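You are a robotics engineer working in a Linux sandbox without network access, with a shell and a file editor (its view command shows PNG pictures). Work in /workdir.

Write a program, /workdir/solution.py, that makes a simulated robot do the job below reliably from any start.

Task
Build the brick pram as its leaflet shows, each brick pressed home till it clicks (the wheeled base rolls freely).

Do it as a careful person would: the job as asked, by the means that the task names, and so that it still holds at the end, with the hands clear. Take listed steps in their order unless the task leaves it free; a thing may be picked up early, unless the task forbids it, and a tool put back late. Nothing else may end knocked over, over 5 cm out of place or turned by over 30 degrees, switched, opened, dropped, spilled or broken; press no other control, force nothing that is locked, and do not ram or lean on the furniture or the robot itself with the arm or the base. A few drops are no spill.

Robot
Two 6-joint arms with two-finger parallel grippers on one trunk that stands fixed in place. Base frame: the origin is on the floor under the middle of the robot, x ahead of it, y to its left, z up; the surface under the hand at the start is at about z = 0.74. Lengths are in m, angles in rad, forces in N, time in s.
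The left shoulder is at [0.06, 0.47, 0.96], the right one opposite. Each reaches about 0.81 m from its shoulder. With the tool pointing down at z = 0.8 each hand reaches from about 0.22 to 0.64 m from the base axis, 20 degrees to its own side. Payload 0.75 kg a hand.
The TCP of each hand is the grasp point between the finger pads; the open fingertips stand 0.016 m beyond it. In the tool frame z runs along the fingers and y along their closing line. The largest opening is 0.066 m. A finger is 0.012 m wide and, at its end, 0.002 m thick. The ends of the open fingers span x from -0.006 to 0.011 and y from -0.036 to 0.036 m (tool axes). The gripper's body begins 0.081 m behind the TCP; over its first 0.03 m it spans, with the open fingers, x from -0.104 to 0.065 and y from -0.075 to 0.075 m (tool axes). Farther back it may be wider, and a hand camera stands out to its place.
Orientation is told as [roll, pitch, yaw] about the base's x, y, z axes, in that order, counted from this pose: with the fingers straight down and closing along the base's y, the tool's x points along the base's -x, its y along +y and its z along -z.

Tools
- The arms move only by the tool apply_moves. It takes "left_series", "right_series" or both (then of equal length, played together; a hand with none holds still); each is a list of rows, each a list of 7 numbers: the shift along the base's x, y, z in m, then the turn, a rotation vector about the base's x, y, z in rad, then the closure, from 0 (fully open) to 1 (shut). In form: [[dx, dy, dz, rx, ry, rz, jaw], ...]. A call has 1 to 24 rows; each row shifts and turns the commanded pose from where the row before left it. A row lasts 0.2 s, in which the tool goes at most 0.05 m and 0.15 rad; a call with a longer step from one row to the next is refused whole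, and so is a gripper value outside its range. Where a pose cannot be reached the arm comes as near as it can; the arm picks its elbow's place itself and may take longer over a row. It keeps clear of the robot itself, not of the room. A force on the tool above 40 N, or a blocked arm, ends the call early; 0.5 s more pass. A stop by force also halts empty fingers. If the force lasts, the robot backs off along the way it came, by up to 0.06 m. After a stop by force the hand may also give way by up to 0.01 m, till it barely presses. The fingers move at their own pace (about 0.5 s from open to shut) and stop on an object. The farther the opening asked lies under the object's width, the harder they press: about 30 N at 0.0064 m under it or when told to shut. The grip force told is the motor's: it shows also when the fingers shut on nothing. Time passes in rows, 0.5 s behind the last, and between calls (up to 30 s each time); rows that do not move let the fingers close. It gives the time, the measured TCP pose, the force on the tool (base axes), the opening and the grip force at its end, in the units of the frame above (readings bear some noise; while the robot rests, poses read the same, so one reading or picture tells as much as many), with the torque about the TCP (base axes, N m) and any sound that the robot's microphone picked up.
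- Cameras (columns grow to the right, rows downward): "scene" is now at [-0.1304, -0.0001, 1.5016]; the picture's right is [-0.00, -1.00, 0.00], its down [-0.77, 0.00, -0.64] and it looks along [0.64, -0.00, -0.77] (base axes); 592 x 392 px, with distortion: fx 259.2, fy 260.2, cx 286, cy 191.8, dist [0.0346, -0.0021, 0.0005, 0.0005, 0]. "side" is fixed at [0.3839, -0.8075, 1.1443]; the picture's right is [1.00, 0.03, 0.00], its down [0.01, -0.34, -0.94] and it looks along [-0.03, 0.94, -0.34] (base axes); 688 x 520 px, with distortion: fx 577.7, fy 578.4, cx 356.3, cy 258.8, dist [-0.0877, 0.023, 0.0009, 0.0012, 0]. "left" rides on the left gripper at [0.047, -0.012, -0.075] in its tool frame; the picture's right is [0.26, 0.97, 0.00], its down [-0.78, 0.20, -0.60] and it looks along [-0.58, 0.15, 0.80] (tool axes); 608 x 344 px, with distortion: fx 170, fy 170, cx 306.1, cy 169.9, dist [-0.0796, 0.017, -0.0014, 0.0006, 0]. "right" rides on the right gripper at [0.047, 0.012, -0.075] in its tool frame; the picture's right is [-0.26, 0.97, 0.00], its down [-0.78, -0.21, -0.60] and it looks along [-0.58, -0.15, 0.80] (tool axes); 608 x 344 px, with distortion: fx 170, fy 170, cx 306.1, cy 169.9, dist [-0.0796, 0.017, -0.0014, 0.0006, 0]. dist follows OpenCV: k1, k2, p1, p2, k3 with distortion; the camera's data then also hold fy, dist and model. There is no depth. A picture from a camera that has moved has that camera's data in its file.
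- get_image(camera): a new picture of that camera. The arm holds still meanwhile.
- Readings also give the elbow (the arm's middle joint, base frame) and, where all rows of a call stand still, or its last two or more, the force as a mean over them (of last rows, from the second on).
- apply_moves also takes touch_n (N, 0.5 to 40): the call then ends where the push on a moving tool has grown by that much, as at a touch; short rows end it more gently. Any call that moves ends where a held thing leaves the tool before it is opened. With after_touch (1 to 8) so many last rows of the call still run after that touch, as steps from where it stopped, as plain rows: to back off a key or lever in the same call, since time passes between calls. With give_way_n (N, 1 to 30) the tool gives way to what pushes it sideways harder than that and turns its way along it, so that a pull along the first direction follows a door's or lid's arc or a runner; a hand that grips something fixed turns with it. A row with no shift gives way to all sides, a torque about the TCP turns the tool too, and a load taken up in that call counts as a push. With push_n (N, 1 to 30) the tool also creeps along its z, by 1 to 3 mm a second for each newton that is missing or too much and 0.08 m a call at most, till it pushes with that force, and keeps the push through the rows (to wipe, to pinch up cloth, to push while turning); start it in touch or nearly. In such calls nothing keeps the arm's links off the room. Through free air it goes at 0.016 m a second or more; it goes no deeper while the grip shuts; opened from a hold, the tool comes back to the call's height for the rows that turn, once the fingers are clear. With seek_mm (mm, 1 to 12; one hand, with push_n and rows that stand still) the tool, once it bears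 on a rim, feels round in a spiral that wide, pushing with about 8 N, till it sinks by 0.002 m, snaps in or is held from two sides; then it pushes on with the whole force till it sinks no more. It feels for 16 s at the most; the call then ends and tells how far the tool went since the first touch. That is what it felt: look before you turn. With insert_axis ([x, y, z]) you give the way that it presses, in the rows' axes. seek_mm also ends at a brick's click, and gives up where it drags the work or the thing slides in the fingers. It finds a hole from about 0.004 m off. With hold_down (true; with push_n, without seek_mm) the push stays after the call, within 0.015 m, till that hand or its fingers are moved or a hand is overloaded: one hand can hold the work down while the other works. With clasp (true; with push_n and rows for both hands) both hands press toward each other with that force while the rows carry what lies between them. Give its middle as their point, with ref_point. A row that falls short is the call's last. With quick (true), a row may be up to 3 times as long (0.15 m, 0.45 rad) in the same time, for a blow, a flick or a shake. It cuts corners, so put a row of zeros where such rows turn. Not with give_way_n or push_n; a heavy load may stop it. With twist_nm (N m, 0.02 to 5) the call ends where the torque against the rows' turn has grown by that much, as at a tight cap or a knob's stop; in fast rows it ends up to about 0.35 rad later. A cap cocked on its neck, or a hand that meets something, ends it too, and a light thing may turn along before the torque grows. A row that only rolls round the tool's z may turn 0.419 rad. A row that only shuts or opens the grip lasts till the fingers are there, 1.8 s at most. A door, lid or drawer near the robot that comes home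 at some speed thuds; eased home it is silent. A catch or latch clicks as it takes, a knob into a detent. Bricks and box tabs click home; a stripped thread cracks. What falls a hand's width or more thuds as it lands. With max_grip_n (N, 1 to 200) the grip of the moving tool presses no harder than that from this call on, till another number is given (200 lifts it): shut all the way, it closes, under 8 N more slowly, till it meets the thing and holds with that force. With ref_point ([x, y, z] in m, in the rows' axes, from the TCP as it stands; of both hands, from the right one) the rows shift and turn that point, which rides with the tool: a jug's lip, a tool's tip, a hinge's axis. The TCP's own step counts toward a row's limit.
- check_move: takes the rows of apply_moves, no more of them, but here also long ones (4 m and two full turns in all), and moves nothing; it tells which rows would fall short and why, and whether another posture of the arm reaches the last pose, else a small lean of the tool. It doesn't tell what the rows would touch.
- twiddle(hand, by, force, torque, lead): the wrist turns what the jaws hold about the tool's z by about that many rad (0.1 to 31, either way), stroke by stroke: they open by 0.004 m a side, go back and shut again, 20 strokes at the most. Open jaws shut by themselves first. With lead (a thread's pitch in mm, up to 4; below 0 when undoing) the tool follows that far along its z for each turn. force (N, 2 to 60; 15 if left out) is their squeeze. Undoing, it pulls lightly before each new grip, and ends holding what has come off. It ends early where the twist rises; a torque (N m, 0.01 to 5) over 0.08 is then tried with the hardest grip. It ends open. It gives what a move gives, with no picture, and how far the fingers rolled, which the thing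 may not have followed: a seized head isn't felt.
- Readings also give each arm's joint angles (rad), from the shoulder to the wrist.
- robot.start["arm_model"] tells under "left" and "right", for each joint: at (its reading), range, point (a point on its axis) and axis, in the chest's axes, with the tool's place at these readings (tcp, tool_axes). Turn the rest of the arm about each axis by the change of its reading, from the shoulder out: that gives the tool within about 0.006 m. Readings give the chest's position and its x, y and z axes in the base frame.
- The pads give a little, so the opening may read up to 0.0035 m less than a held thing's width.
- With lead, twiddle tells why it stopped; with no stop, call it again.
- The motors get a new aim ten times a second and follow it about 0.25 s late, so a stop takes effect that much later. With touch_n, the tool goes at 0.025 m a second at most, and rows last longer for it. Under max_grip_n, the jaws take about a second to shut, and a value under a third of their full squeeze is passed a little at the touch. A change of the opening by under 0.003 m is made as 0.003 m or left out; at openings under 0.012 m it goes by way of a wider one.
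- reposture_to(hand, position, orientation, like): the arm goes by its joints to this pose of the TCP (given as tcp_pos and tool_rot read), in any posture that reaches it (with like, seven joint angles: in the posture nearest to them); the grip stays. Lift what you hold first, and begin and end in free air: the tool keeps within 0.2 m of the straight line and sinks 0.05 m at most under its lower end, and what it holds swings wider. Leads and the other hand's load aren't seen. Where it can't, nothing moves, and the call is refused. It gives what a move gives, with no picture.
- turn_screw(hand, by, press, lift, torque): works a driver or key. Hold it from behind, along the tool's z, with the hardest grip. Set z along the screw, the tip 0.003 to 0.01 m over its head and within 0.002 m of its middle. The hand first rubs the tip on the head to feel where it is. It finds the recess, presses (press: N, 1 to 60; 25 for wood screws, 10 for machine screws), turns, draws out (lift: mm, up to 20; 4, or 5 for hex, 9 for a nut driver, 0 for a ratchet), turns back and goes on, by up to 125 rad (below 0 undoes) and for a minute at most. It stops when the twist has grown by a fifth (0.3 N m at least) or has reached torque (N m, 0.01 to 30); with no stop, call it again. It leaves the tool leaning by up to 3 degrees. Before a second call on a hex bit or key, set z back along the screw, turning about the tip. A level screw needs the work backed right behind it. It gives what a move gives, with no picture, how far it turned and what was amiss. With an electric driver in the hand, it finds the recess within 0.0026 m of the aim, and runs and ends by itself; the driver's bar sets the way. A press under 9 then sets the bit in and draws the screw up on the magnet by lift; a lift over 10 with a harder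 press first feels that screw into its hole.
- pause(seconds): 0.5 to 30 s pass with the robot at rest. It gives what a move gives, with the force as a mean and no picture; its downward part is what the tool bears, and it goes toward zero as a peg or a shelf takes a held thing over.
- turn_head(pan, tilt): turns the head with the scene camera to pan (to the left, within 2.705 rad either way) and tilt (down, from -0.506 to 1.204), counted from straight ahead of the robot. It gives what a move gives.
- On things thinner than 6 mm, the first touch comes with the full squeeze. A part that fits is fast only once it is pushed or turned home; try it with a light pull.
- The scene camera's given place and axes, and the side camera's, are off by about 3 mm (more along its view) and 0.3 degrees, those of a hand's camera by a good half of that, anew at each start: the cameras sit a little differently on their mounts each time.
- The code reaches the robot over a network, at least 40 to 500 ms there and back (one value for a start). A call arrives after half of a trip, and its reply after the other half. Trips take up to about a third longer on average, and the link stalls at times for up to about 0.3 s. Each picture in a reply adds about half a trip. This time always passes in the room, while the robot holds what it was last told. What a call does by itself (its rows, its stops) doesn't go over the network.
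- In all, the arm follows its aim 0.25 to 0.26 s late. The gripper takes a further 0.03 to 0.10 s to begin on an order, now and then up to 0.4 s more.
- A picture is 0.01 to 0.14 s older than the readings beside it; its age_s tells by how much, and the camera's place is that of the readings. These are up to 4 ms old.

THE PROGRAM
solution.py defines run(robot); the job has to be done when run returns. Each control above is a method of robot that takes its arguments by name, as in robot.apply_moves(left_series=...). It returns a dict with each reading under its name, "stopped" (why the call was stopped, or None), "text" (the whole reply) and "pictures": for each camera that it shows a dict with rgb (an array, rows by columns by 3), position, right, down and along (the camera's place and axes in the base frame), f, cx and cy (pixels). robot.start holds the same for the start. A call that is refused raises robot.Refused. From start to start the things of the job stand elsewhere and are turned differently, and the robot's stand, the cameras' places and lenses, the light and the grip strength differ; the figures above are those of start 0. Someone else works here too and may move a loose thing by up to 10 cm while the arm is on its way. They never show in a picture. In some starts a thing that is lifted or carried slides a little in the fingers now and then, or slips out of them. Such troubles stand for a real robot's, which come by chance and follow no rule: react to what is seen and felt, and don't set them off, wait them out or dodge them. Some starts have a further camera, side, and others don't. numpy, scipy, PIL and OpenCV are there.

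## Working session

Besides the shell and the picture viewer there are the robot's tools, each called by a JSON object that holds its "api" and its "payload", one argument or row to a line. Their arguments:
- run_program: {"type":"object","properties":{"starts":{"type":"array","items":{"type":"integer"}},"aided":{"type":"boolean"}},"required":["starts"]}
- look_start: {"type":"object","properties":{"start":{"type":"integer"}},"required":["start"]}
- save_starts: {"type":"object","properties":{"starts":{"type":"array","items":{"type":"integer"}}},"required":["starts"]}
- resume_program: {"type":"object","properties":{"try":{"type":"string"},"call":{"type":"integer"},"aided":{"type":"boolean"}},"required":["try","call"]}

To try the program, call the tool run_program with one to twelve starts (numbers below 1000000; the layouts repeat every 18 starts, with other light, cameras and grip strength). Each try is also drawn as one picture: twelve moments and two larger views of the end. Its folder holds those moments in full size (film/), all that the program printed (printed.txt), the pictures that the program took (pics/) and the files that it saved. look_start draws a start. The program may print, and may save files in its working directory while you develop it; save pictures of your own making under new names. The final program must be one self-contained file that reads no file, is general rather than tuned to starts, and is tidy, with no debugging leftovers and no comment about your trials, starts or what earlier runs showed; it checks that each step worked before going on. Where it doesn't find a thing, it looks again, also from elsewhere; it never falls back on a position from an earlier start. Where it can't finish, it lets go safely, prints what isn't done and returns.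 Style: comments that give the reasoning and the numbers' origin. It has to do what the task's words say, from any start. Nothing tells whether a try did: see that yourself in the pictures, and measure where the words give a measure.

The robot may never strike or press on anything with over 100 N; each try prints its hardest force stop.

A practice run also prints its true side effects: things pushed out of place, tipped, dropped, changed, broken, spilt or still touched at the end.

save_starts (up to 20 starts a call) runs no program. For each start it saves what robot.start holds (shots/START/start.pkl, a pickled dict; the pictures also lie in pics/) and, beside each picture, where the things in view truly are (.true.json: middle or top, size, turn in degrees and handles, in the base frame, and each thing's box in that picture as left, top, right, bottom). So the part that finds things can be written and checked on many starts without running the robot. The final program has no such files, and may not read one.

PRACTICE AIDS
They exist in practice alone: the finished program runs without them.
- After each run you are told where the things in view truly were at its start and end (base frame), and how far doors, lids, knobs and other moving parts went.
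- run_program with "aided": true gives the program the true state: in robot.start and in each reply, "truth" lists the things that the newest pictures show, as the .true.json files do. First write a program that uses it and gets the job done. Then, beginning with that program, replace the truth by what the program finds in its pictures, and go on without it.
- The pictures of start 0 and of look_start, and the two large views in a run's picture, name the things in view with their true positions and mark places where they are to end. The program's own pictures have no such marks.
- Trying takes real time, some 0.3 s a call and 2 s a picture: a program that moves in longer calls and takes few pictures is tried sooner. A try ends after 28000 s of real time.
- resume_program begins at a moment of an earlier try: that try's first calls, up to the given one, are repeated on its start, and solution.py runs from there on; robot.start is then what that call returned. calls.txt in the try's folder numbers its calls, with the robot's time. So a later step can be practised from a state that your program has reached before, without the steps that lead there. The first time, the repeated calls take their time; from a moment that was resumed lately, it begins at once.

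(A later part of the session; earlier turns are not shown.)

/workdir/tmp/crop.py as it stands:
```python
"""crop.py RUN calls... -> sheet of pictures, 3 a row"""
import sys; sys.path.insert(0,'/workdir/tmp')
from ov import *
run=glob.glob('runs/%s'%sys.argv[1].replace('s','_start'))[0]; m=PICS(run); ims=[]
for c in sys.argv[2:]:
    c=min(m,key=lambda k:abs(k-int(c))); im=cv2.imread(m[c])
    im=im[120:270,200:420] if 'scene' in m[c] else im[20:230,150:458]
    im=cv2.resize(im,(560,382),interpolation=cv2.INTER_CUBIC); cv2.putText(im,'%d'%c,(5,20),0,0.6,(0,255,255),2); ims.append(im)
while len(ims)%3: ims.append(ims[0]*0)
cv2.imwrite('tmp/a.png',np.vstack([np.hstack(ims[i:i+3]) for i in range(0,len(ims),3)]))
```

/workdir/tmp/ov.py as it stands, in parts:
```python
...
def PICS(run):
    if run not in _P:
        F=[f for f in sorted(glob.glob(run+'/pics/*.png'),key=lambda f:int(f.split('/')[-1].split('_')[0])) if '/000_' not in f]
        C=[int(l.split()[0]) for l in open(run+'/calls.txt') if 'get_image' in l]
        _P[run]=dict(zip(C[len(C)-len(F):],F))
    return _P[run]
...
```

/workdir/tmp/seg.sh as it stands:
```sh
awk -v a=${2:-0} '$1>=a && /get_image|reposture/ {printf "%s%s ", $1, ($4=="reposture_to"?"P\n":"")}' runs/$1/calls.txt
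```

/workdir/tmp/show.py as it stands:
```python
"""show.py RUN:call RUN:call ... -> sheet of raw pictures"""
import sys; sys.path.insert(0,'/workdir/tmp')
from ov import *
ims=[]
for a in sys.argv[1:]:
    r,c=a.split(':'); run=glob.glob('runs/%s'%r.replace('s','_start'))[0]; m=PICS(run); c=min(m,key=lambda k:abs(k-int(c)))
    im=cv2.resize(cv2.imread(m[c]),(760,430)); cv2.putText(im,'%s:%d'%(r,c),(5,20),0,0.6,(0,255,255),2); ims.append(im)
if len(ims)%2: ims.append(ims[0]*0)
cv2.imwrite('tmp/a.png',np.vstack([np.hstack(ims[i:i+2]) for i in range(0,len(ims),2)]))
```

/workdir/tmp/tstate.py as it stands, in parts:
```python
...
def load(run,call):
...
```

View /workdir/tmp/a.png

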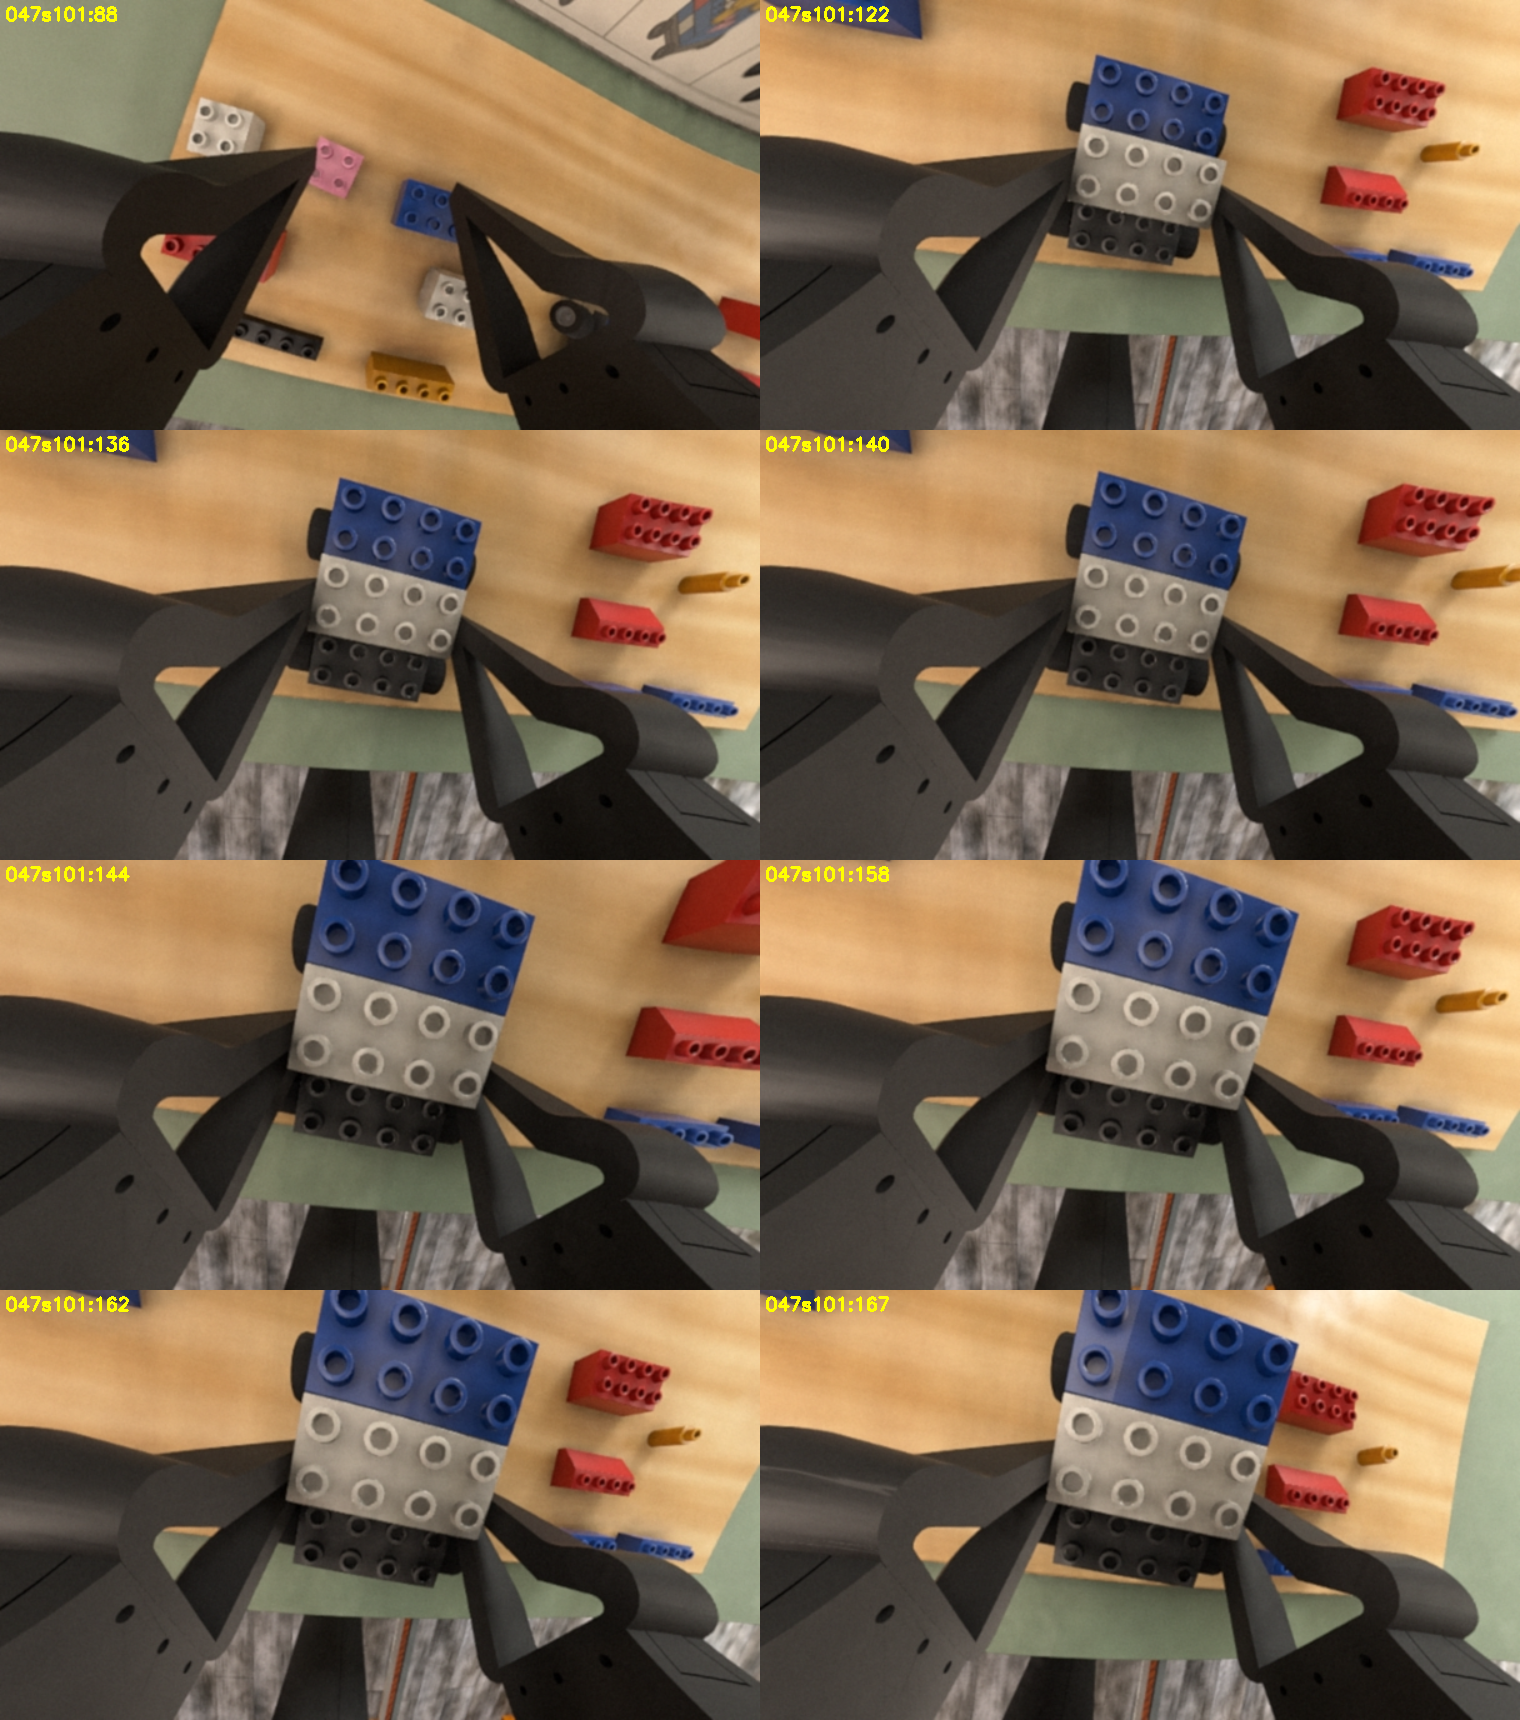

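```bash
cd /workdir; cat src/f_hand.py; sed -n 120,271p src/e_arm.py
```

```text
# ---------------------------------------------------------------------------------------------
# A hand with its camera
# ---------------------------------------------------------------------------------------------

# The left camera's place and axes (right, down, along) in the tool's frame, as the task gives
# them; the right one is its mirror image.
LEFT_MOUNT = pose(np.array([[0.2559, -0.7756, -0.5770], [0.9667, 0.2052, 0.1529],
                            [-0.0002, -0.5969, 0.8023]]), (0.0471, -0.0125, -0.076))
RIGHT_MOUNT = np.diag([1, -1, 1, 1]) @ LEFT_MOUNT @ np.diag([-1, 1, 1, 1])


class Hand(Arm):
    def __init__(self, robot, side):
        super().__init__(robot, side)
        self.nominal_mount = self.mount = LEFT_MOUNT if side == "left" else RIGHT_MOUNT
        self.mount_errors = []
        self.board_colour = None
        self.held = None        # the pose of the thing in the fingers, in the tool's frame
        self.docked = False     # that thing is on the pram's studs and may cling to them

    def look(self):
        view = View(self.call("get_image", camera=self.side)["pictures"][self.side])
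        if self.width > 0.064 and self.held is None and len(self.mount_errors) < 7:
            self._calibrate(view)
        view.pose = self.tool @ self.mount
        for side in (-1, 1):
            wedge = np.vstack([finger_section(self.width, side, h) for h in (0, 62 * MM)])
            for corners in (wedge, finger_knuckle(self.width, side)):
                fill_hull(view.blind, view.project(self.tool, corners), 1)
        view.blind = grown(view.blind, 3)
        colour = view.board_colour()
        self.board_colour = self.board_colour if colour is None else colour
        if self.board_colour is None:
            raise Setback(f"the {self.side} camera does not see the board")
        view.sort_colours(self.board_colour)
        return view

    def _calibrate(self, view):
        """The camera sits some millimetres off its given place.  The open fingertips show by how
        much; the median keeps out a picture with something dark behind them."""
        view.pose = self.nominal_mount
        tool = locate(view, finger_outline(self.width), np.eye(4), spread(2.6 * MM, 0.2 * DEG))
        self.mount_errors.append(offset(np.eye(4), tool))
        self.mount = inverse(nudged(np.eye(4), np.median(self.mount_errors, axis=0))) \
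            @ self.nominal_mount

    def register(self, seen, expected, level=True, axes=(1, 1, 1)):
        """Corrects the arm's readings by a thing that was seen elsewhere than expected, and
        gives the thing's pose after that.  The hand truly leans by up to 6 degrees, so a thing
        that is known to lie level tells where down is.  The readings' place is good to a
        centimetre or so; what is left over is the thing's own."""
        R = turn(np.cross(seen[:3, :3] @ expected[2, :3], Z) * level)
        if np.linalg.norm(rotvec(R @ self.lean)) > 11 * DEG:
            raise Setback("it does not lie level")
        tool = pose(R, seen[:3, 3] - R @ seen[:3, 3]) @ self.tool
        self.lean = R @ self.lean
        bias = tool[:3, 3] - self.read_pose[:3, 3]
        self.bias = np.clip(bias + (expected[:3, 3] - seen[:3, 3]) * axes, -0.025, 0.025)
        return pose(R @ seen[:3, :3], seen[:3, 3] + self.bias - bias)

    def response(self, goal, carried):
        """How the frame carried (given in the tool's) moves with each joint, in goal's axes."""
        arm = self.tool[:3, :3] @ carried[:3, 3]
        shift = self.jacobian[:3] + np.cross(self.jacobian[3:].T, arm).T
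        return np.vstack([goal[:3, :3].T @ shift, goal[:3, :3].T @ self.jacobian[3:]])

    def miss(self, goal, carried, drop=0.0):
        """By how much the frame carried would miss goal after sinking by drop.  Only the
        shoulder moves for that, which follows an arc; the arm's give at the touch takes back
        about half of the arc's way sideways."""
        miss, response = offset(goal, self.tool @ carried), self.response(goal, carried)
        if drop:
            arc = np.eye(6)
            arc[:2, 2] = -0.5 * response[:2, SHOULDER] / response[2, SHOULDER]
            miss, response = arc @ miss - np.r_[Z * drop, 0, 0, 0], arc @ response
        return miss, response

    def trim(self, miss, response, tolerance):
        """One step against the miss, with the set of joints that promises to leave least of it:
        each joint that moves adds its own scatter."""
        miss, response = miss / tolerance, response / tolerance[:, None]
        best, least = None, np.inf
        for joints in JOINT_SETS:
            change = np.zeros(6)
            change[joints] = -np.linalg.lstsq(response[:, joints], miss, rcond=None)[0]
            left = np.sum((miss + response @ change) ** 2) \
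                + 0.5 * np.sum((response * SCATTER)[:, joints] ** 2)
            if left < least:
                best, least = change, left
        self.step(best)

    def line_up(self, sight, drop, tolerance, pictures):
        """Trims till the miss is within the tolerance by the readings, and then checks by a new
        picture, with a third more for its noise.  sight(again) gives the goal and the frame
        carried, from a new picture if again."""
        for count in range(pictures + 1):
            goal, carried = sight(count > 0)
            if (np.abs(self.miss(goal, carried, drop)[0]) < 1.33 * tolerance).all():
                return True
            for _ in range(4 if count < pictures else 0):
                self.trim(*self.miss(goal, carried, drop), tolerance)
                if (np.abs(self.miss(goal, carried, drop)[0]) < tolerance).all():
                    break
        return False

    def sink(self, goal, carried, depth, swing=0.0):
        """Lowers the frame carried along goal's z with the shoulder alone.  The other joints are
        put at ease, so that they don't give way when it touches.  The waist turns by swing, most
        of it beforehand."""
        start, end = self.slack_aim(), self.slack_aim(0)
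        end[SHOULDER] -= depth / self.response(goal, carried)[2, SHOULDER]
        if swing:
            turned = (self.angles + self.edges()[int(swing < 0)])[WAIST]
            start[WAIST], end[WAIST] = turned + 0.7 * swing, turned + swing
        self.move([start, end] if swing else [end], pace=0.004)


        if angles is None:
            raise Setback(f"the {self.side} arm does not reach there")
        return angles

    def band(self, angles):
        """The bands' edges.  The reach is that of the gripper's middle, 0.1 m behind the TCP."""
        T, jacobian = self.kinematics.forward(angles)
        motion = jacobian[:3, SHOULDER] - 0.1 * np.cross(jacobian[3:, SHOULDER], T[:3, 2])
        return TRAIL - SAG * motion[2]

    def send(self, aims, pace=0.04, rest=0):
        """Takes the commanded pose through the joint aims, by pace a row at most.  Gives why the
        robot stopped it, or None."""
        rows, T = [], self.kinematics.forward(self.aim)[0]
        for aim in aims:
            goal = self.kinematics.forward(aim)[0]
            shift, rotation = goal[:3, 3] - T[:3, 3], rotvec(goal[:3, :3] @ T[:3, :3].T)
            count = int(max(np.linalg.norm(shift) / pace, np.linalg.norm(rotation) / 0.14)) + 1
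            rows += [[*(np.r_[shift, rotation] / count).tolist(), self.closure]] * count
            T = goal
        rows += [[0] * 6 + [self.closure]] * rest
        self.aim, self.parked = aims[-1].copy(), False
        for first in range(0, len(rows), 24):
            reply = self.call("apply_moves", **{f"{self.side}_series": rows[first:first + 24]})
            self._take(reply)
            if reply["stopped"]:
                self.aim = self.angles.copy()   # a stop puts the command where the tool is
                return reply["stopped"]
            if "out of reach" in reply["text"]:
                self.aim = self.slack_aim()     # the command was cut short, somewhere near here
                raise Setback(f"the {self.side} arm could not follow")
        return None

    def move(self, aims, pace):
        stopped = self.send(aims, pace)
        if stopped:
            raise Setback(f"the {self.side} arm was stopped: {stopped}")

    def follow(self, path, pace=0.04):
        """Takes the joints through the angles of the path.  One that need not move gets its aim
        in the middle of its band, where it does not creep."""
        aims, angles = [], self.angles
        for goal in path:
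            edges = self.band(goal) + self.learnt
            aims.append(goal + np.select([goal > angles, goal < angles], edges, edges.mean(0)))
            angles, descent = goal, (goal - angles)[SHOULDER]
        self.move(aims, pace)
        if descent > 0.008:
            self.idle = self.idle[-2:] + [self.effort]

    def step(self, change):
        """A small step of the joints.  A share of what it falls short by goes into the bands'
        edges, both the one that was used and the other, as friction and sag differ from start to
        start and from posture to posture."""
        goal = self.angles + change
        self.follow([goal], pace=0.012)
        shares = np.array([[0.2, 0.1], [0.1, 0.2]])[:, (change < 0).astype(int)] * (change != 0)
        self.learnt += shares * np.clip(goal - self.angles, -0.008, 0.008)
        self.learnt = np.clip(self.learnt, -0.012, 0.012)

    def urge(self, joint, amount):
        """Moves one joint's aim on, slowly, whether or not the joint can follow."""
        self.move([self.aim + amount * np.eye(6)[joint]], pace=0.001)

    def travel(self, *goals, pace=0.04):
        """Goes straight from goal to goal.  The hand turns on the way as the joints would turn
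        it, so the roll never runs into its stop."""
        path, angles = [], self.angles
        for goal in goals:
            end = self.solve(goal)
            here, there = (self.kinematics.forward(a)[0][:3, 3] for a in (angles, end))
            count = int(max(np.linalg.norm(there - here) / 0.04,
                            np.abs(end - angles).max() / 0.25)) + 1
            for t in np.arange(1, count) / count:
                between = angles + t * (end - angles)
                T = pose(self.kinematics.forward(between)[0][:3, :3], here + t * (there - here))
                straight = self.kinematics.solve(T, between)
                path.append(between if straight is None else straight)
            path.append(end)
            angles = end
        self.follow(path, pace)

    def rise(self, height):
        """Goes straight up, or as nearly so as the arm's length allows."""
        inward = -unit(self.kinematics.wrist(self.read_pose) * (1, 1, 0))
        for share in (0, 0.1, 0.3, 0.6):
            goal = moved(self.tool, (Z + share * inward) * height)
            if self.stretch(goal) < 0.597:
                break
        self.travel(goal, pace=0.02)

    def open_to(self, opening):
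        self.closure = float(np.clip(1 - opening / FULL_OPENING, 0, 1))
        self.send([self.aim], rest=3)

    def edges(self):
        return self.band(self.angles) + self.learnt

    def bear(self, load, floor=0.0):
        """Urges the shoulder down till its motor feels a touch, 2.5 N being three times its
        noise, and then on to that load.  A load is reckoned from the shoulder's spring; light
        ones truly press about twice as hard.  The touch also shows where the band's edge is.  It
        gives up where the TCP reads lower than floor."""
        per_load = -self.jacobian[2, SHOULDER] / STIFFNESS[SHOULDER]
        for _ in range(14):
            height = self.read_pose[2, 3]
            if height < floor:
                return
            self.urge(SHOULDER, 0.002)
            felt = self.effort - np.median(self.idle)
            if felt > 2.5 and height - self.read_pose[2, 3] < 0.4 * MM:
                borne = felt / 3
                self.learnt[0, SHOULDER] += (self.aim - self.angles - self.edges()[0])[SHOULDER] \
                    - borne * per_load
                if load > borne + 0.3:
                    self.urge(SHOULDER, (load - borne) * per_load)
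                return

    def slack_aim(self, shoulder_edge=None):
        """The aim that leaves the joints at ease, with the shoulder's at an edge of its band if
        it is about to move."""
        aim = self.angles + self.edges().mean(0)
        if shoulder_edge is not None:
            aim[SHOULDER] = (self.angles + self.edges()[shoulder_edge])[SHOULDER]
        return aim

    def push(self, start, force, pace=0.003):
        """Presses down along the line through the read pose start.  Each joint's aim is moved by
        just what the force bends it, so that the tool does not wander sideways."""
        miss = np.r_[(start[:3, 3] - self.read_pose[:3, 3]) * (1, 1, 0),
                     rotvec(start[:3, :3] @ self.read_pose[:3, :3].T)]
        aim = self.slack_aim(0) + np.linalg.solve(self.jacobian, miss) \
            - self.jacobian[2] * force / STIFFNESS
        return self.send([aim], pace, rest=3)       # a click is heard only during a call

    def ease(self):
        """Stops pressing, without moving or pulling."""
        self.send([self.slack_aim()], pace=0.012)

    def park(self):
        """Straight ahead of its shoulder and high up, the arm hides nothing from the scene
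        camera.  reposture_to also sets the command outright, so small errors don't add up."""
        goal = pose(TOOL_DOWN, self.kinematics.points[SHOULDER] + (0.3, 0, 0.1))
        angles = self.kinematics.solve(goal)
        if self.tool[2, 3] < CLEAR_Z:
            self.rise(CLEAR_Z - self.tool[2, 3])
        self.travel(pose(self.lean @ goal[:3, :3], goal[:3, 3] + self.bias))
        self._take(self.call("reposture_to", hand=self.side, position=goal[:3, 3].tolist(),
                             orientation=[0, 0, 0], like=np.insert(angles, 2, 0).tolist()))
        self.aim, self.parked, self.learnt = angles, True, self.learnt / 2
```

```bash
cd /workdir; cat tmp/t82.py; cat tmp/ov.py; ls runs/047_start101/pics | head -8; cat runs/047_start101/pics/*009*json | head -60; cat runs/047_start102/printed.txt
```

```text
import sys,time; sys.path.insert(0,'/workdir/tmp')
from ov import *
from builtins import print
np.set_printoptions(precision=1,suppress=True,linewidth=200)
ALL=[s for l in LEAFLET for s in l]; body=pram_shape(ALL[:10])
def getview(run,c):
    cam=PICS(run)[c].split('_')[-1][:-4]
    v=View(loadpic(run,c,cam)); tool=v.pose@inverse(LEFT_MOUNT if cam=='left' else RIGHT_MOUNT)
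    for side in (-1,1):
        wedge=np.vstack([finger_section(0.066,side,h) for h in (0,62*MM)])
        for k in (wedge,finger_knuckle(0.066,side)): fill_hull(v.blind,v.project(tool,k),1)
    v.blind=grown(v.blind,3); v.sort_colours(v.board_colour()); return v,tool
def pram_in(v,tool,shape):
    p=apply(tool,TIP); best=None
    for z in (-0.012,0,0.012):
        g=spot(v,shape,pose(p=(p[0],p[1],BOARD_Z+DECK_HEIGHT+z)),np.arange(-20,21,5)*DEG,0.05).pose
        for k in range(2): g=locate(v,shape,g,spread(6*MM,4*DEG))
        g=count_studs(v,shape,g)
        s=support(v,shape,g).mean()
        if not best or s>best[0]: best=s,g
    return best
if __name__=='__main__':
  run=glob.glob('runs/%s'%sys.argv[1].replace('s','_start'))[0]
  for c in map(int,sys.argv[2:]):
    v,tool=getview(run,c); s,g=pram_in(v,tool,pram_shape(ALL[:13]))
    g=locate(v,body,g,spread(2*MM,2*DEG)); out='%d sup %.2f'%(c,s)
    for sl in ALL[10:]:
        v.screens=[(pram_shape([x for x in ALL[:(13 if c<1100 else 14)] if x is not sl]),g,0)]
        try:
            b=locate(v,SHAPES[sl.kind],g@sl.pose,spread(2.5*MM,4*DEG)); o=offset(g@sl.pose,b); out+=' | %s %s %.2f'%(sl.kind.name[-5:],o/np.r_[[MM]*3,[DEG]*3],support(v,SHAPES[sl.kind],b).mean())
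        except Setback as e: out+=' | -'
    print(out,flush=True)
"""overlay of logged locate results: ov.py RUN call [call...]"""
import sys,pickle,json,glob,cv2,numpy as np
sys.path.insert(0,'/workdir')
from pram import *
import pram
KINDS={k.name:k for k in list(SHAPES)}
def loadpic(run,call,cam):
    # pics are numbered by call (+offset)
    m=PICS(run)
    f=m[call]
    d=json.load(open(f[:-4]+'.json')) if glob.glob(f[:-4]+'.json') else json.load(open(run+'/pics/000_%s.json'%cam))
    d['rgb']=cv2.imread(f)[...,::-1].copy()
    return d
_P={}
def PICS(run):
    if run not in _P:
        F=[f for f in sorted(glob.glob(run+'/pics/*.png'),key=lambda f:int(f.split('/')[-1].split('_')[0])) if '/000_' not in f]
        C=[int(l.split()[0]) for l in open(run+'/calls.txt') if 'get_image' in l]
        _P[run]=dict(zip(C[len(C)-len(F):],F))
    return _P[run]
def shapeof(e):
    if e['key']=='pram': return Shape([(BASE,np.eye(4))]+[(KINDS[n],p) for n,p in e['built']])
    if e['key']=='fingers': return finger_outline(e['width'])
    return SHAPES[KINDS[e['key']]]
def viewof(run,e):
    v=View(loadpic(run,e['call'],e['cam'])); v.pose=e['vpose']
    if e['key']!='fingers':
        for side in (-1,1):
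            wedge=np.vstack([finger_section(e['width'],side,h) for h in (0,62*MM)])
            for c in (wedge,finger_knuckle(e['width'],side)): fill_hull(v.blind,v.project(e['tool'],c),1)
        v.blind=grown(v.blind,3)
    v.screens=[(shapeof(dict(e,key=k)),b,c) for k,b,c in e['screens']]
    return v
def draw(run,es,S=4,box=None):
    v=viewof(run,es[0]); im=cv2.resize(v.image[...,::-1].astype(np.uint8),None,fx=S,fy=S,interpolation=cv2.INTER_CUBIC); P=[]
    for e,col in zip(es,[(0,255,0),(0,0,255),(255,0,255),(0,255,255)]*9):
        if e['key']=='fingers': continue
        v=viewof(run,e); o=Outline(v,shapeof(e),e['T']); P.append(o.pixels)
        for p in o.pixels: cv2.circle(im,tuple(np.rint((p+0.5)*S-0.5).astype(int)),1,col,-1)
    P=np.vstack(P); c=(P.min(0)+P.max(0))/2; w,h=box or (240,200)
    M=np.float32([[1,0,-int((c[0]-w/2)*S)],[0,1,-int((c[1]-h/2)*S)]])
    im=cv2.warpAffine(im,M,(w*S,h*S)); cv2.putText(im,str(es[0]['call']),(5,25),0,0.8,(0,255,255),2)
    return im
if __name__=='__main__':
    run=sys.argv[1] if sys.argv[1]!='-' else sorted(glob.glob('runs/*'))[-1]
    run=glob.glob(run if '/' in run else 'runs/%s*'%run)[0]
    LOG=pickle.load(open(run+'/log.pkl','rb'))[0]
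    calls=list(map(int,sys.argv[2:])); S=4 if len(calls)<=2 else 3
    ims=[draw(run,[e for k,e in LOG if k=='loc' and e['call']==c],S) for c in calls]
    if len(ims)>1 and len(ims)%2: ims.append(ims[0]*0)
    cv2.imwrite('tmp/a.png',ims[0] if len(ims)==1 else np.vstack([np.hstack(ims[i:i+2]) for i in range(0,len(ims),2)]))
000_left.json
000_left.png
000_right.json
000_right.png
000_scene.json
000_scene.png
000_side.json
000_side.png
Fitted the blue 2x4 of step 2.
Fitted the white 2x4 of step 2.
Fitted the blue 2x4 of step 2.
Fitted the pink 2x2 plate of step 3.
Fitted the white 2x2 of step 3.
Fitted the blue 1x4 of step 4.
Fitted the blue 1x4 of step 4.
Fitted the red 2x4 of step 5.
Fitted the red 2x4 of step 6.
Fitted the red slope of step 7.
Fitted the yellow round of step 8.
Setback at the yellow round of step 8: from close by it is a yellow 1x4 that lies otherwise.
Setback at the yellow round of step 8: it does not lie level.
Setback at the yellow round of step 8: it is no longer where it was.
Setback at the yellow round of step 8: the brick does not go onto its studs.
Fitted the yellow round of step 8.
Setback at the yellow round of step 8: it is not where it was.
Setback at the yellow round of step 8: from close by it is a yellow 1x4 that lies otherwise.
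Setback at the yellow round of step 8: it is no longer where it was.
Setback at the yellow round of step 8: from close by it is a yellow 1x4 that lies otherwise.
Setback at the yellow round of step 8: it is no longer where it was.
Setback at the yellow round of step 8: it is not where it was.
Setback at the yellow round of step 8: from close by it is a yellow 1x4 that lies otherwise.
Setback at the yellow round of step 8: from close by it is a yellow round that lies otherwise.
Setback at the yellow round of step 8: it is no longer where it was.
Setback at the yellow round of step 8: from close by it is a yellow 1x4 that lies otherwise.
Setback at the yellow round of step 8: it is no longer where it was.
Setback at the yellow round of step 8: from close by it is a yellow round that lies otherwise.
Setback at the yellow round of step 8: it is no longer where it was.
Not fitted: yellow round of step 8, yellow 1x4 of step 9, black 1x4 plate of step 10cat: 'runs/047_start101/pics/*009*json': No such file or directory
```

```bash
cd /workdir; sh tmp/seg.sh 047_start102 800; python3 - <<'E'
import sys; sys.path.insert(0,'/workdir/tmp')
from ov import *
from builtins import print
run='runs/047_start101'
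m=PICS(run)
for c in (128,130,132,134,136,138,140,142,144,158,162,167):
    d=json.load(open(m[c][:-4]+'.json')); print(c,d['position'])
E
rm -f tmp/a.png; python3 tmp/crop.py 047s101 136 138 140 142 144 158
```

```text
803 808 811 813 815 817 821 826 828 832 837 840 844 847 865P
 866 869 872 875 888 890 893P
 894 896 898 901 904 906 908 911 913 918 923 927 939P
 940 943 945 949 951 953 957 959 961 975P
 976 980 987P
 988 991 993 995 998 1001 1007P
 1008 1011 1017P
 1018 1021 1023 1025 1028 1034P
 1035 1038 1040 1042 1045 1048 1050 1052 1054 1056 1058 1061 1066 1068 1071 1073 1076 1079 1083 1088 1098 1100 1102 1104 1106 1108 1116 1120 1123 1127 1130 1133 1137 1142 1145 1149 1151 1153 1155 1157 1159 1161 1163 1165 1167 1172 1177 1182 1194P
 1195 1199 1201 1205 1207 1209 1222P
 1223 1226 1228 1234P
 1235 1238 1244P
 1245 1248 1250 1253 1259P
 1260 1263 1269P
 1270 1273 1275 1281P
 1282 1285 1291P
 1292 1295 1297 1303P
 128 [0.461, 0.0011, 0.8985]
130 [0.4604, 0.0, 0.8984]
132 [0.4584, -0.0016, 0.8977]
134 [0.4582, -0.0018, 0.8977]
136 [0.4577, -0.0018, 0.8969]
138 [0.4572, -0.0021, 0.8965]
140 [0.4558, -0.0026, 0.8932]
142 [0.4554, -0.0026, 0.892]
144 [0.4485, -0.0028, 0.8693]
158 [0.4509, -0.0074, 0.8947]
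162 [0.4514, -0.008, 0.9045]
167 [0.4436, -0.0497, 0.8991]
```

View /workdir/runs/047_start102/film.png

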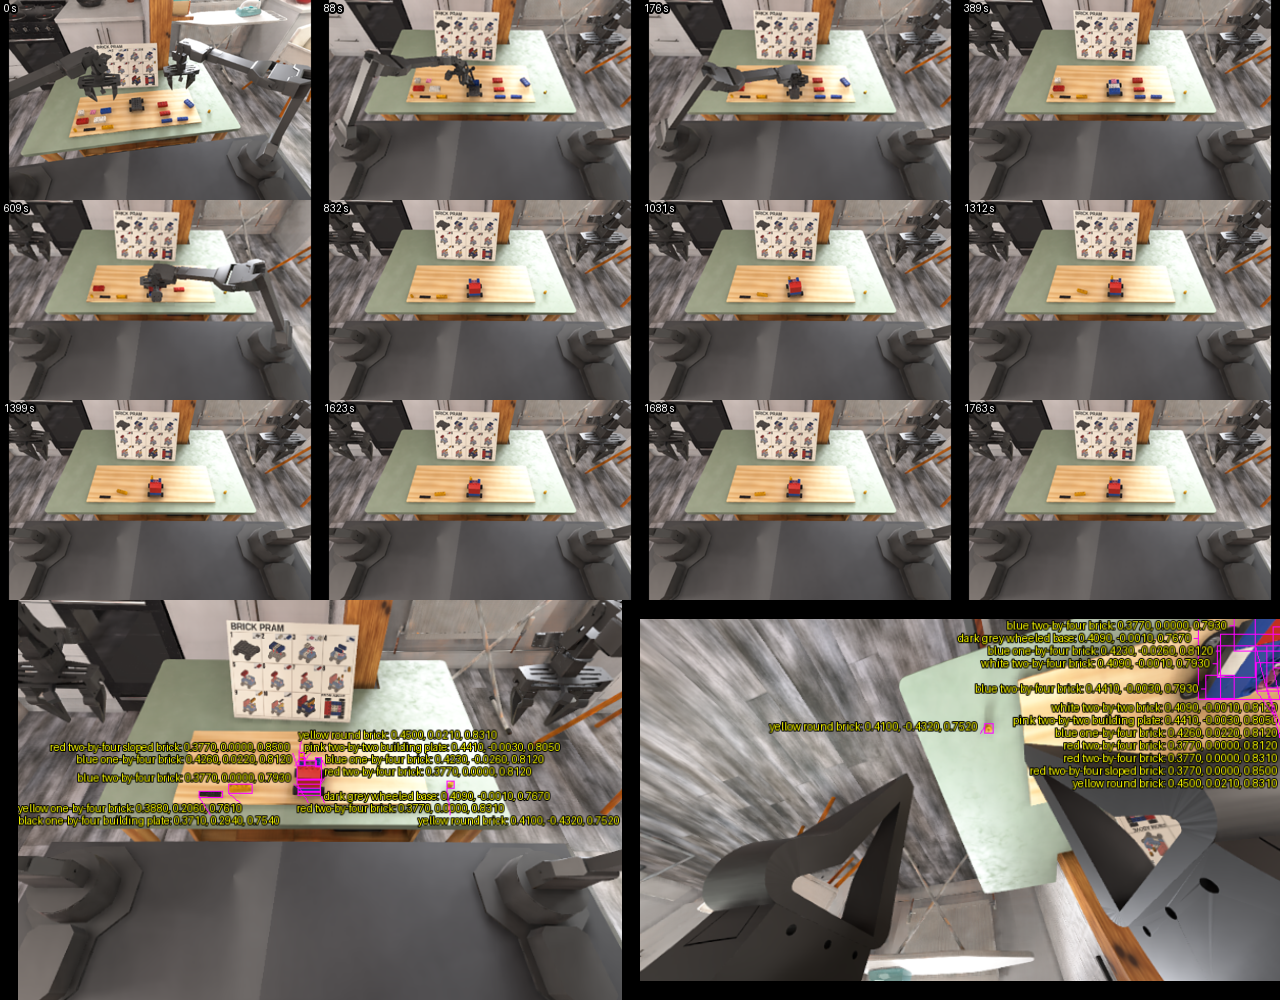

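```bash
cd /workdir; cat src/c_vision.py | sed -n 1,135p; cat tmp/t97.py
```

```text
# ---------------------------------------------------------------------------------------------
# Pictures: colours give a thing's place to some millimetres, edges to a tenth of one.
# ---------------------------------------------------------------------------------------------

def sample(image, pixels):
    flat = pixels.reshape(-1, pixels.shape[-2], 2).astype(np.float32)
    values = cv2.remap(image, flat[..., 0], flat[..., 1], cv2.INTER_LINEAR,
                       borderMode=cv2.BORDER_REPLICATE)
    return values.reshape(*pixels.shape[:-1], -1)


def fill_hull(canvas, pixels, value):
    hull = cv2.convexHull(np.rint(np.clip(pixels, -2000, 2000) * 16).astype(np.int32))
    cv2.fillConvexPoly(canvas, hull, value, shift=4)


def grown(mask, pixels):
    disc = cv2.getStructuringElement(cv2.MORPH_ELLIPSE, (2 * pixels + 1, 2 * pixels + 1))
    return cv2.dilate(mask, disc)


class View:
    """A picture with its camera.  blind is 1 on the pixels that are to be left out; screens are
    the things (shape, pose, margin) that may stand before what is looked for."""

    def __init__(self, picture):
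        self.image = np.asarray(picture["rgb"], np.float32)
        self.size = np.array(self.image.shape[1::-1])
        u, _, v = np.linalg.svd(np.array([picture[k] for k in ("right", "down", "along")]).T)
        self.pose = pose(u @ v, picture["position"])
        self.focal = np.array([picture["f"], picture.get("fy", picture["f"])])
        self.centre = np.array([picture["cx"], picture["cy"]])
        self.distortion = np.array(picture.get("dist", [0] * 5), float)
        self.blind = np.zeros(self.image.shape[:2], np.float32)
        self.smooth = cv2.GaussianBlur(self.image, (0, 0), 0.6)
        self.gradient = [cv2.Sobel(self.smooth, cv2.CV_32F, i, 1 - i) / 8 for i in (1, 0)]
        self.colours, self.screens = {}, []

    def project(self, T, points):
        """The pixels of points that are given in the frame T."""
        seen = apply(inverse(self.pose) @ T, points)
        x, y = np.moveaxis(seen[..., :2] / np.maximum(seen[..., 2:], MM), -1, 0)
        k1, k2, p1, p2, k3 = self.distortion
        r = np.minimum(x * x + y * y, 6.0)      # the lens model holds only inside the picture
        gain = 1 + r * (k1 + r * (k2 + r * k3))
        return np.stack([x * gain + 2 * p1 * x * y + p2 * (r + 2 * x * x),
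                         y * gain + 2 * p2 * x * y + p1 * (r + 2 * y * y)], -1) \
            * self.focal + self.centre

    def on_level(self, pixel, z):
        """The point at the height z that a pixel shows."""
        matrix = pose(np.diag([*self.focal, 1]))[:3, :3]
        matrix[:2, 2] = self.centre
        ray = cv2.undistortPoints(np.array([[pixel]], float), matrix, self.distortion)[0, 0]
        ray = self.pose[:3, :3] @ np.r_[ray, 1]
        return self.pose[:3, 3] + ray * (z - self.pose[2, 3]) / min(ray[2], -0.05)

    def silhouette(self, shape, T):
        mask = np.zeros_like(self.blind)
        for _, corners in shape.patches:
            fill_hull(mask, self.project(T, corners), 1)
        return mask

    def board_colour(self):
        """The colour of the birch board, or None if too little of it is in view."""
        red, green, blue = np.moveaxis(self.smooth + 1, 2, 0)
        birch = ((red > 1.06 * green) & (red < 1.42 * green) & (blue > 0.56 * green)
                 & (blue < 0.86 * green) & (green > 80) & (self.blind == 0))
        if birch.sum() < 1500:
            return None
        pixels = self.smooth[birch]
        unclipped = pixels[pixels[:, 0] <= max(245, np.percentile(pixels[:, 0], 10))]
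        return np.median(unclipped / unclipped[:, 1:2], axis=0) * np.median(pixels[:, 1])

    def sort_colours(self, board):
        """Tells for each pixel, from 0 to 1, how much it is of each colour.  Ratios to the
        board's colour cancel light and colour cast.  On that scale grey lies at red -0.16, blue
        0.27, and each limit lies where a blurred border is half brick and half board."""
        logs = np.log((self.smooth + 10) / (board + 10)).astype(np.float32)
        red, blue, light = logs[..., 0] - logs[..., 1], logs[..., 2] - logs[..., 1], logs.mean(2)
        from_grey, green = np.hypot(red + 0.16, blue - 0.27), -red - blue
        self.colours = {
            "blue": ramp(blue, 0.33, 0.5) * ramp(red, 0.05, -0.08),
            "red": ramp(red, 0.17, 0.43) * ramp(blue, 0.45, 0.35) * ramp(blue, -0.3, -0.15),
            "pink": ramp(red, 0.04, 0.14) * ramp(red, 0.6, 0.45) * ramp(blue, 0.16, 0.3)
            * ramp(light, -0.6, -0.35),
            "yellow": ramp(blue, -0.15, -0.35) * ramp(red, 0.5, 0.35),
            "white": ramp(from_grey, 0.19, 0.11) * ramp(green, 0, -0.06) * ramp(light, -0.5, -0.25),
            "dark": ramp(-light - from_grey, 0.1, 0.35) * ramp(from_grey, 0.55, 0.42)
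            * ramp(green, 0.12, 0.06),
            "board": ramp(np.hypot(red, blue), 0.2, 0.14) * ramp(light, -0.6, -0.4),
            "table": ramp(green, 0.04, 0.08) * ramp(red, -0.12, -0.18) * ramp(light, -0.8, -0.6),
        }


Sighting = namedtuple("Sighting", "pose score fill")


def spot(view, shape, T, yaws, radius):
    """Slides and turns the shape's coloured silhouette over the picture, up to radius from T
    and at T's height.  score: the pixels that fit less those that don't, and less the same colour
    all round it, so that a wide area of that colour scores 0; fill: the score per pixel."""
    middle = apply(T, shape.corners().mean(0))
    pixel = view.project(np.eye(4), middle)
    scale = view.focal[0] / np.linalg.norm(middle - view.pose[:3, 3])
    slide, margin = int(np.ceil(radius * scale)), int(np.ceil(4 * MM * scale))
    half = int(min(np.abs(view.project(T, shape.corners()) - pixel).max() * 1.4, 200)) + margin + 3
    size, corner = 2 * half + 1, np.rint(pixel).astype(int) - half
    window = np.float32([[1, 0, slide - corner[0]], [0, 1, slide - corner[1]]])
    names = list(dict.fromkeys(colour for colour, _ in shape.patches))
    *layers, seen = [cv2.warpAffine(layer * (1 - view.blind), window, (size + 2 * slide,) * 2)
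                     for layer in [view.colours[name] for name in names] + [1]]
    best = None
    for yaw in yaws:
        turned = pose(p=middle) @ pose(turn(Z * yaw)) @ pose(p=-middle) @ T
        eye = apply(inverse(turned), view.pose[:3, 3])
        canvas = np.zeros((3 * size, 3 * size), np.uint8)       # drawn finer, for soft borders
        for colour, corners in sorted(shape.patches,
                                      key=lambda patch: -np.linalg.norm(patch[1].mean(0) - eye)):
            fill_hull(canvas, 3 * (view.project(turned, corners) - corner) + 1,
                      1 + names.index(colour))
        masks = [cv2.resize(np.float32(canvas == 1 + i), (size, size),
                            interpolation=cv2.INTER_AREA) for i in range(len(names))]
        whole = sum(masks)
        ring = grown(whole, margin + 1) - grown(whole, 1)
        masks[0] = masks[0] - 0.5 * ring * masks[0].sum() / max(ring.sum(), 1)
        scores = sum(cv2.matchTemplate(layer, kernel, cv2.TM_CCORR) for layer, kernel
                     in zip(layers + [seen], [2 * mask for mask in masks] + [-whole]))
        _, score, _, (u, v) = cv2.minMaxLoc(scores)
        if best is None or score > best.score:
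            area = max((seen[v:v + size, u:u + size] * whole).sum(), 0.2 * whole.sum(), 1)
            shift = view.on_level(pixel + (u - slide, v - slide), middle[2]) \
                - view.on_level(pixel, middle[2])
            best = Sighting(moved(turned, shift), score, score / area)
    return best
import sys,time; sys.path.insert(0,'/workdir/tmp')
from tstate import *
import pram; pram.print=lambda *a:None; from builtins import print
np.set_printoptions(precision=3,suppress=True)
run='runs/046_start97'
r=R(); r.start=pickle.load(open('shots/7/start.pkl','rb')); H=[Hand(r,h) for h in('left','right')]
t=Table()
for line in LEAFLET[:9]:
    for s in line: t.fill(s)
t.fill(LEAFLET[9][1])
t.pram_pose=pose(p=(0.37,0.03,BOARD_Z+DECK_HEIGHT))
t.survey(View(loadpic(run,633,'scene')))
P=Planner(t,H)
print(t.board,t.pram_pose[:3,3]); print([(i.kind.name,i.pose[:3,3]) for i in t.items]); print([h.kinematics.points[SHOULDER] for h in H])
others=[i for i in t.items if i.kind!=YELLOW_ROUND]; c=[i for i in t.items if i.kind==YELLOW_ROUND][0].middle()
if __name__=='__main__':
  for yaw in map(int,sys.argv[1:]):
    it=Item(YELLOW_ROUND,pose(turn(Z*yaw*DEG),(c[0],c[1],TABLE_Z))@rests(YELLOW_ROUND)[1],True); t.items=[it]+others; t0=time.time()
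    g=[(round(g.tilt/DEG),t.is_clear(g,it.pose,it),round(H[1].stretch(it.pose@g.tool),3),P._has_room(H[1],it.pose@g.tool)) for g in loose_grips(it.kind,it.pose,np.r_[np.array([40,-40])*DEG,TILTS])]
    print(yaw,'stud dir',it.pose[:3,2],g)
    p=P.next_plan()
    print('  ->',p and (p.hand.side,p.item is t.pram,round(p.grip.tilt/DEG),p.goal[:3,3],p.goal[2,2]),'%.0fs'%(time.time()-t0),flush=True)
```

```bash
cd /workdir; rm -f tmp/a.png; python3 tmp/show.py 047s102:976 047s102:980 047s102:993 047s102:1001 047s102:1011 047s102:1028 047s102:1042 047s102:1076
```

```text
(no output)
```

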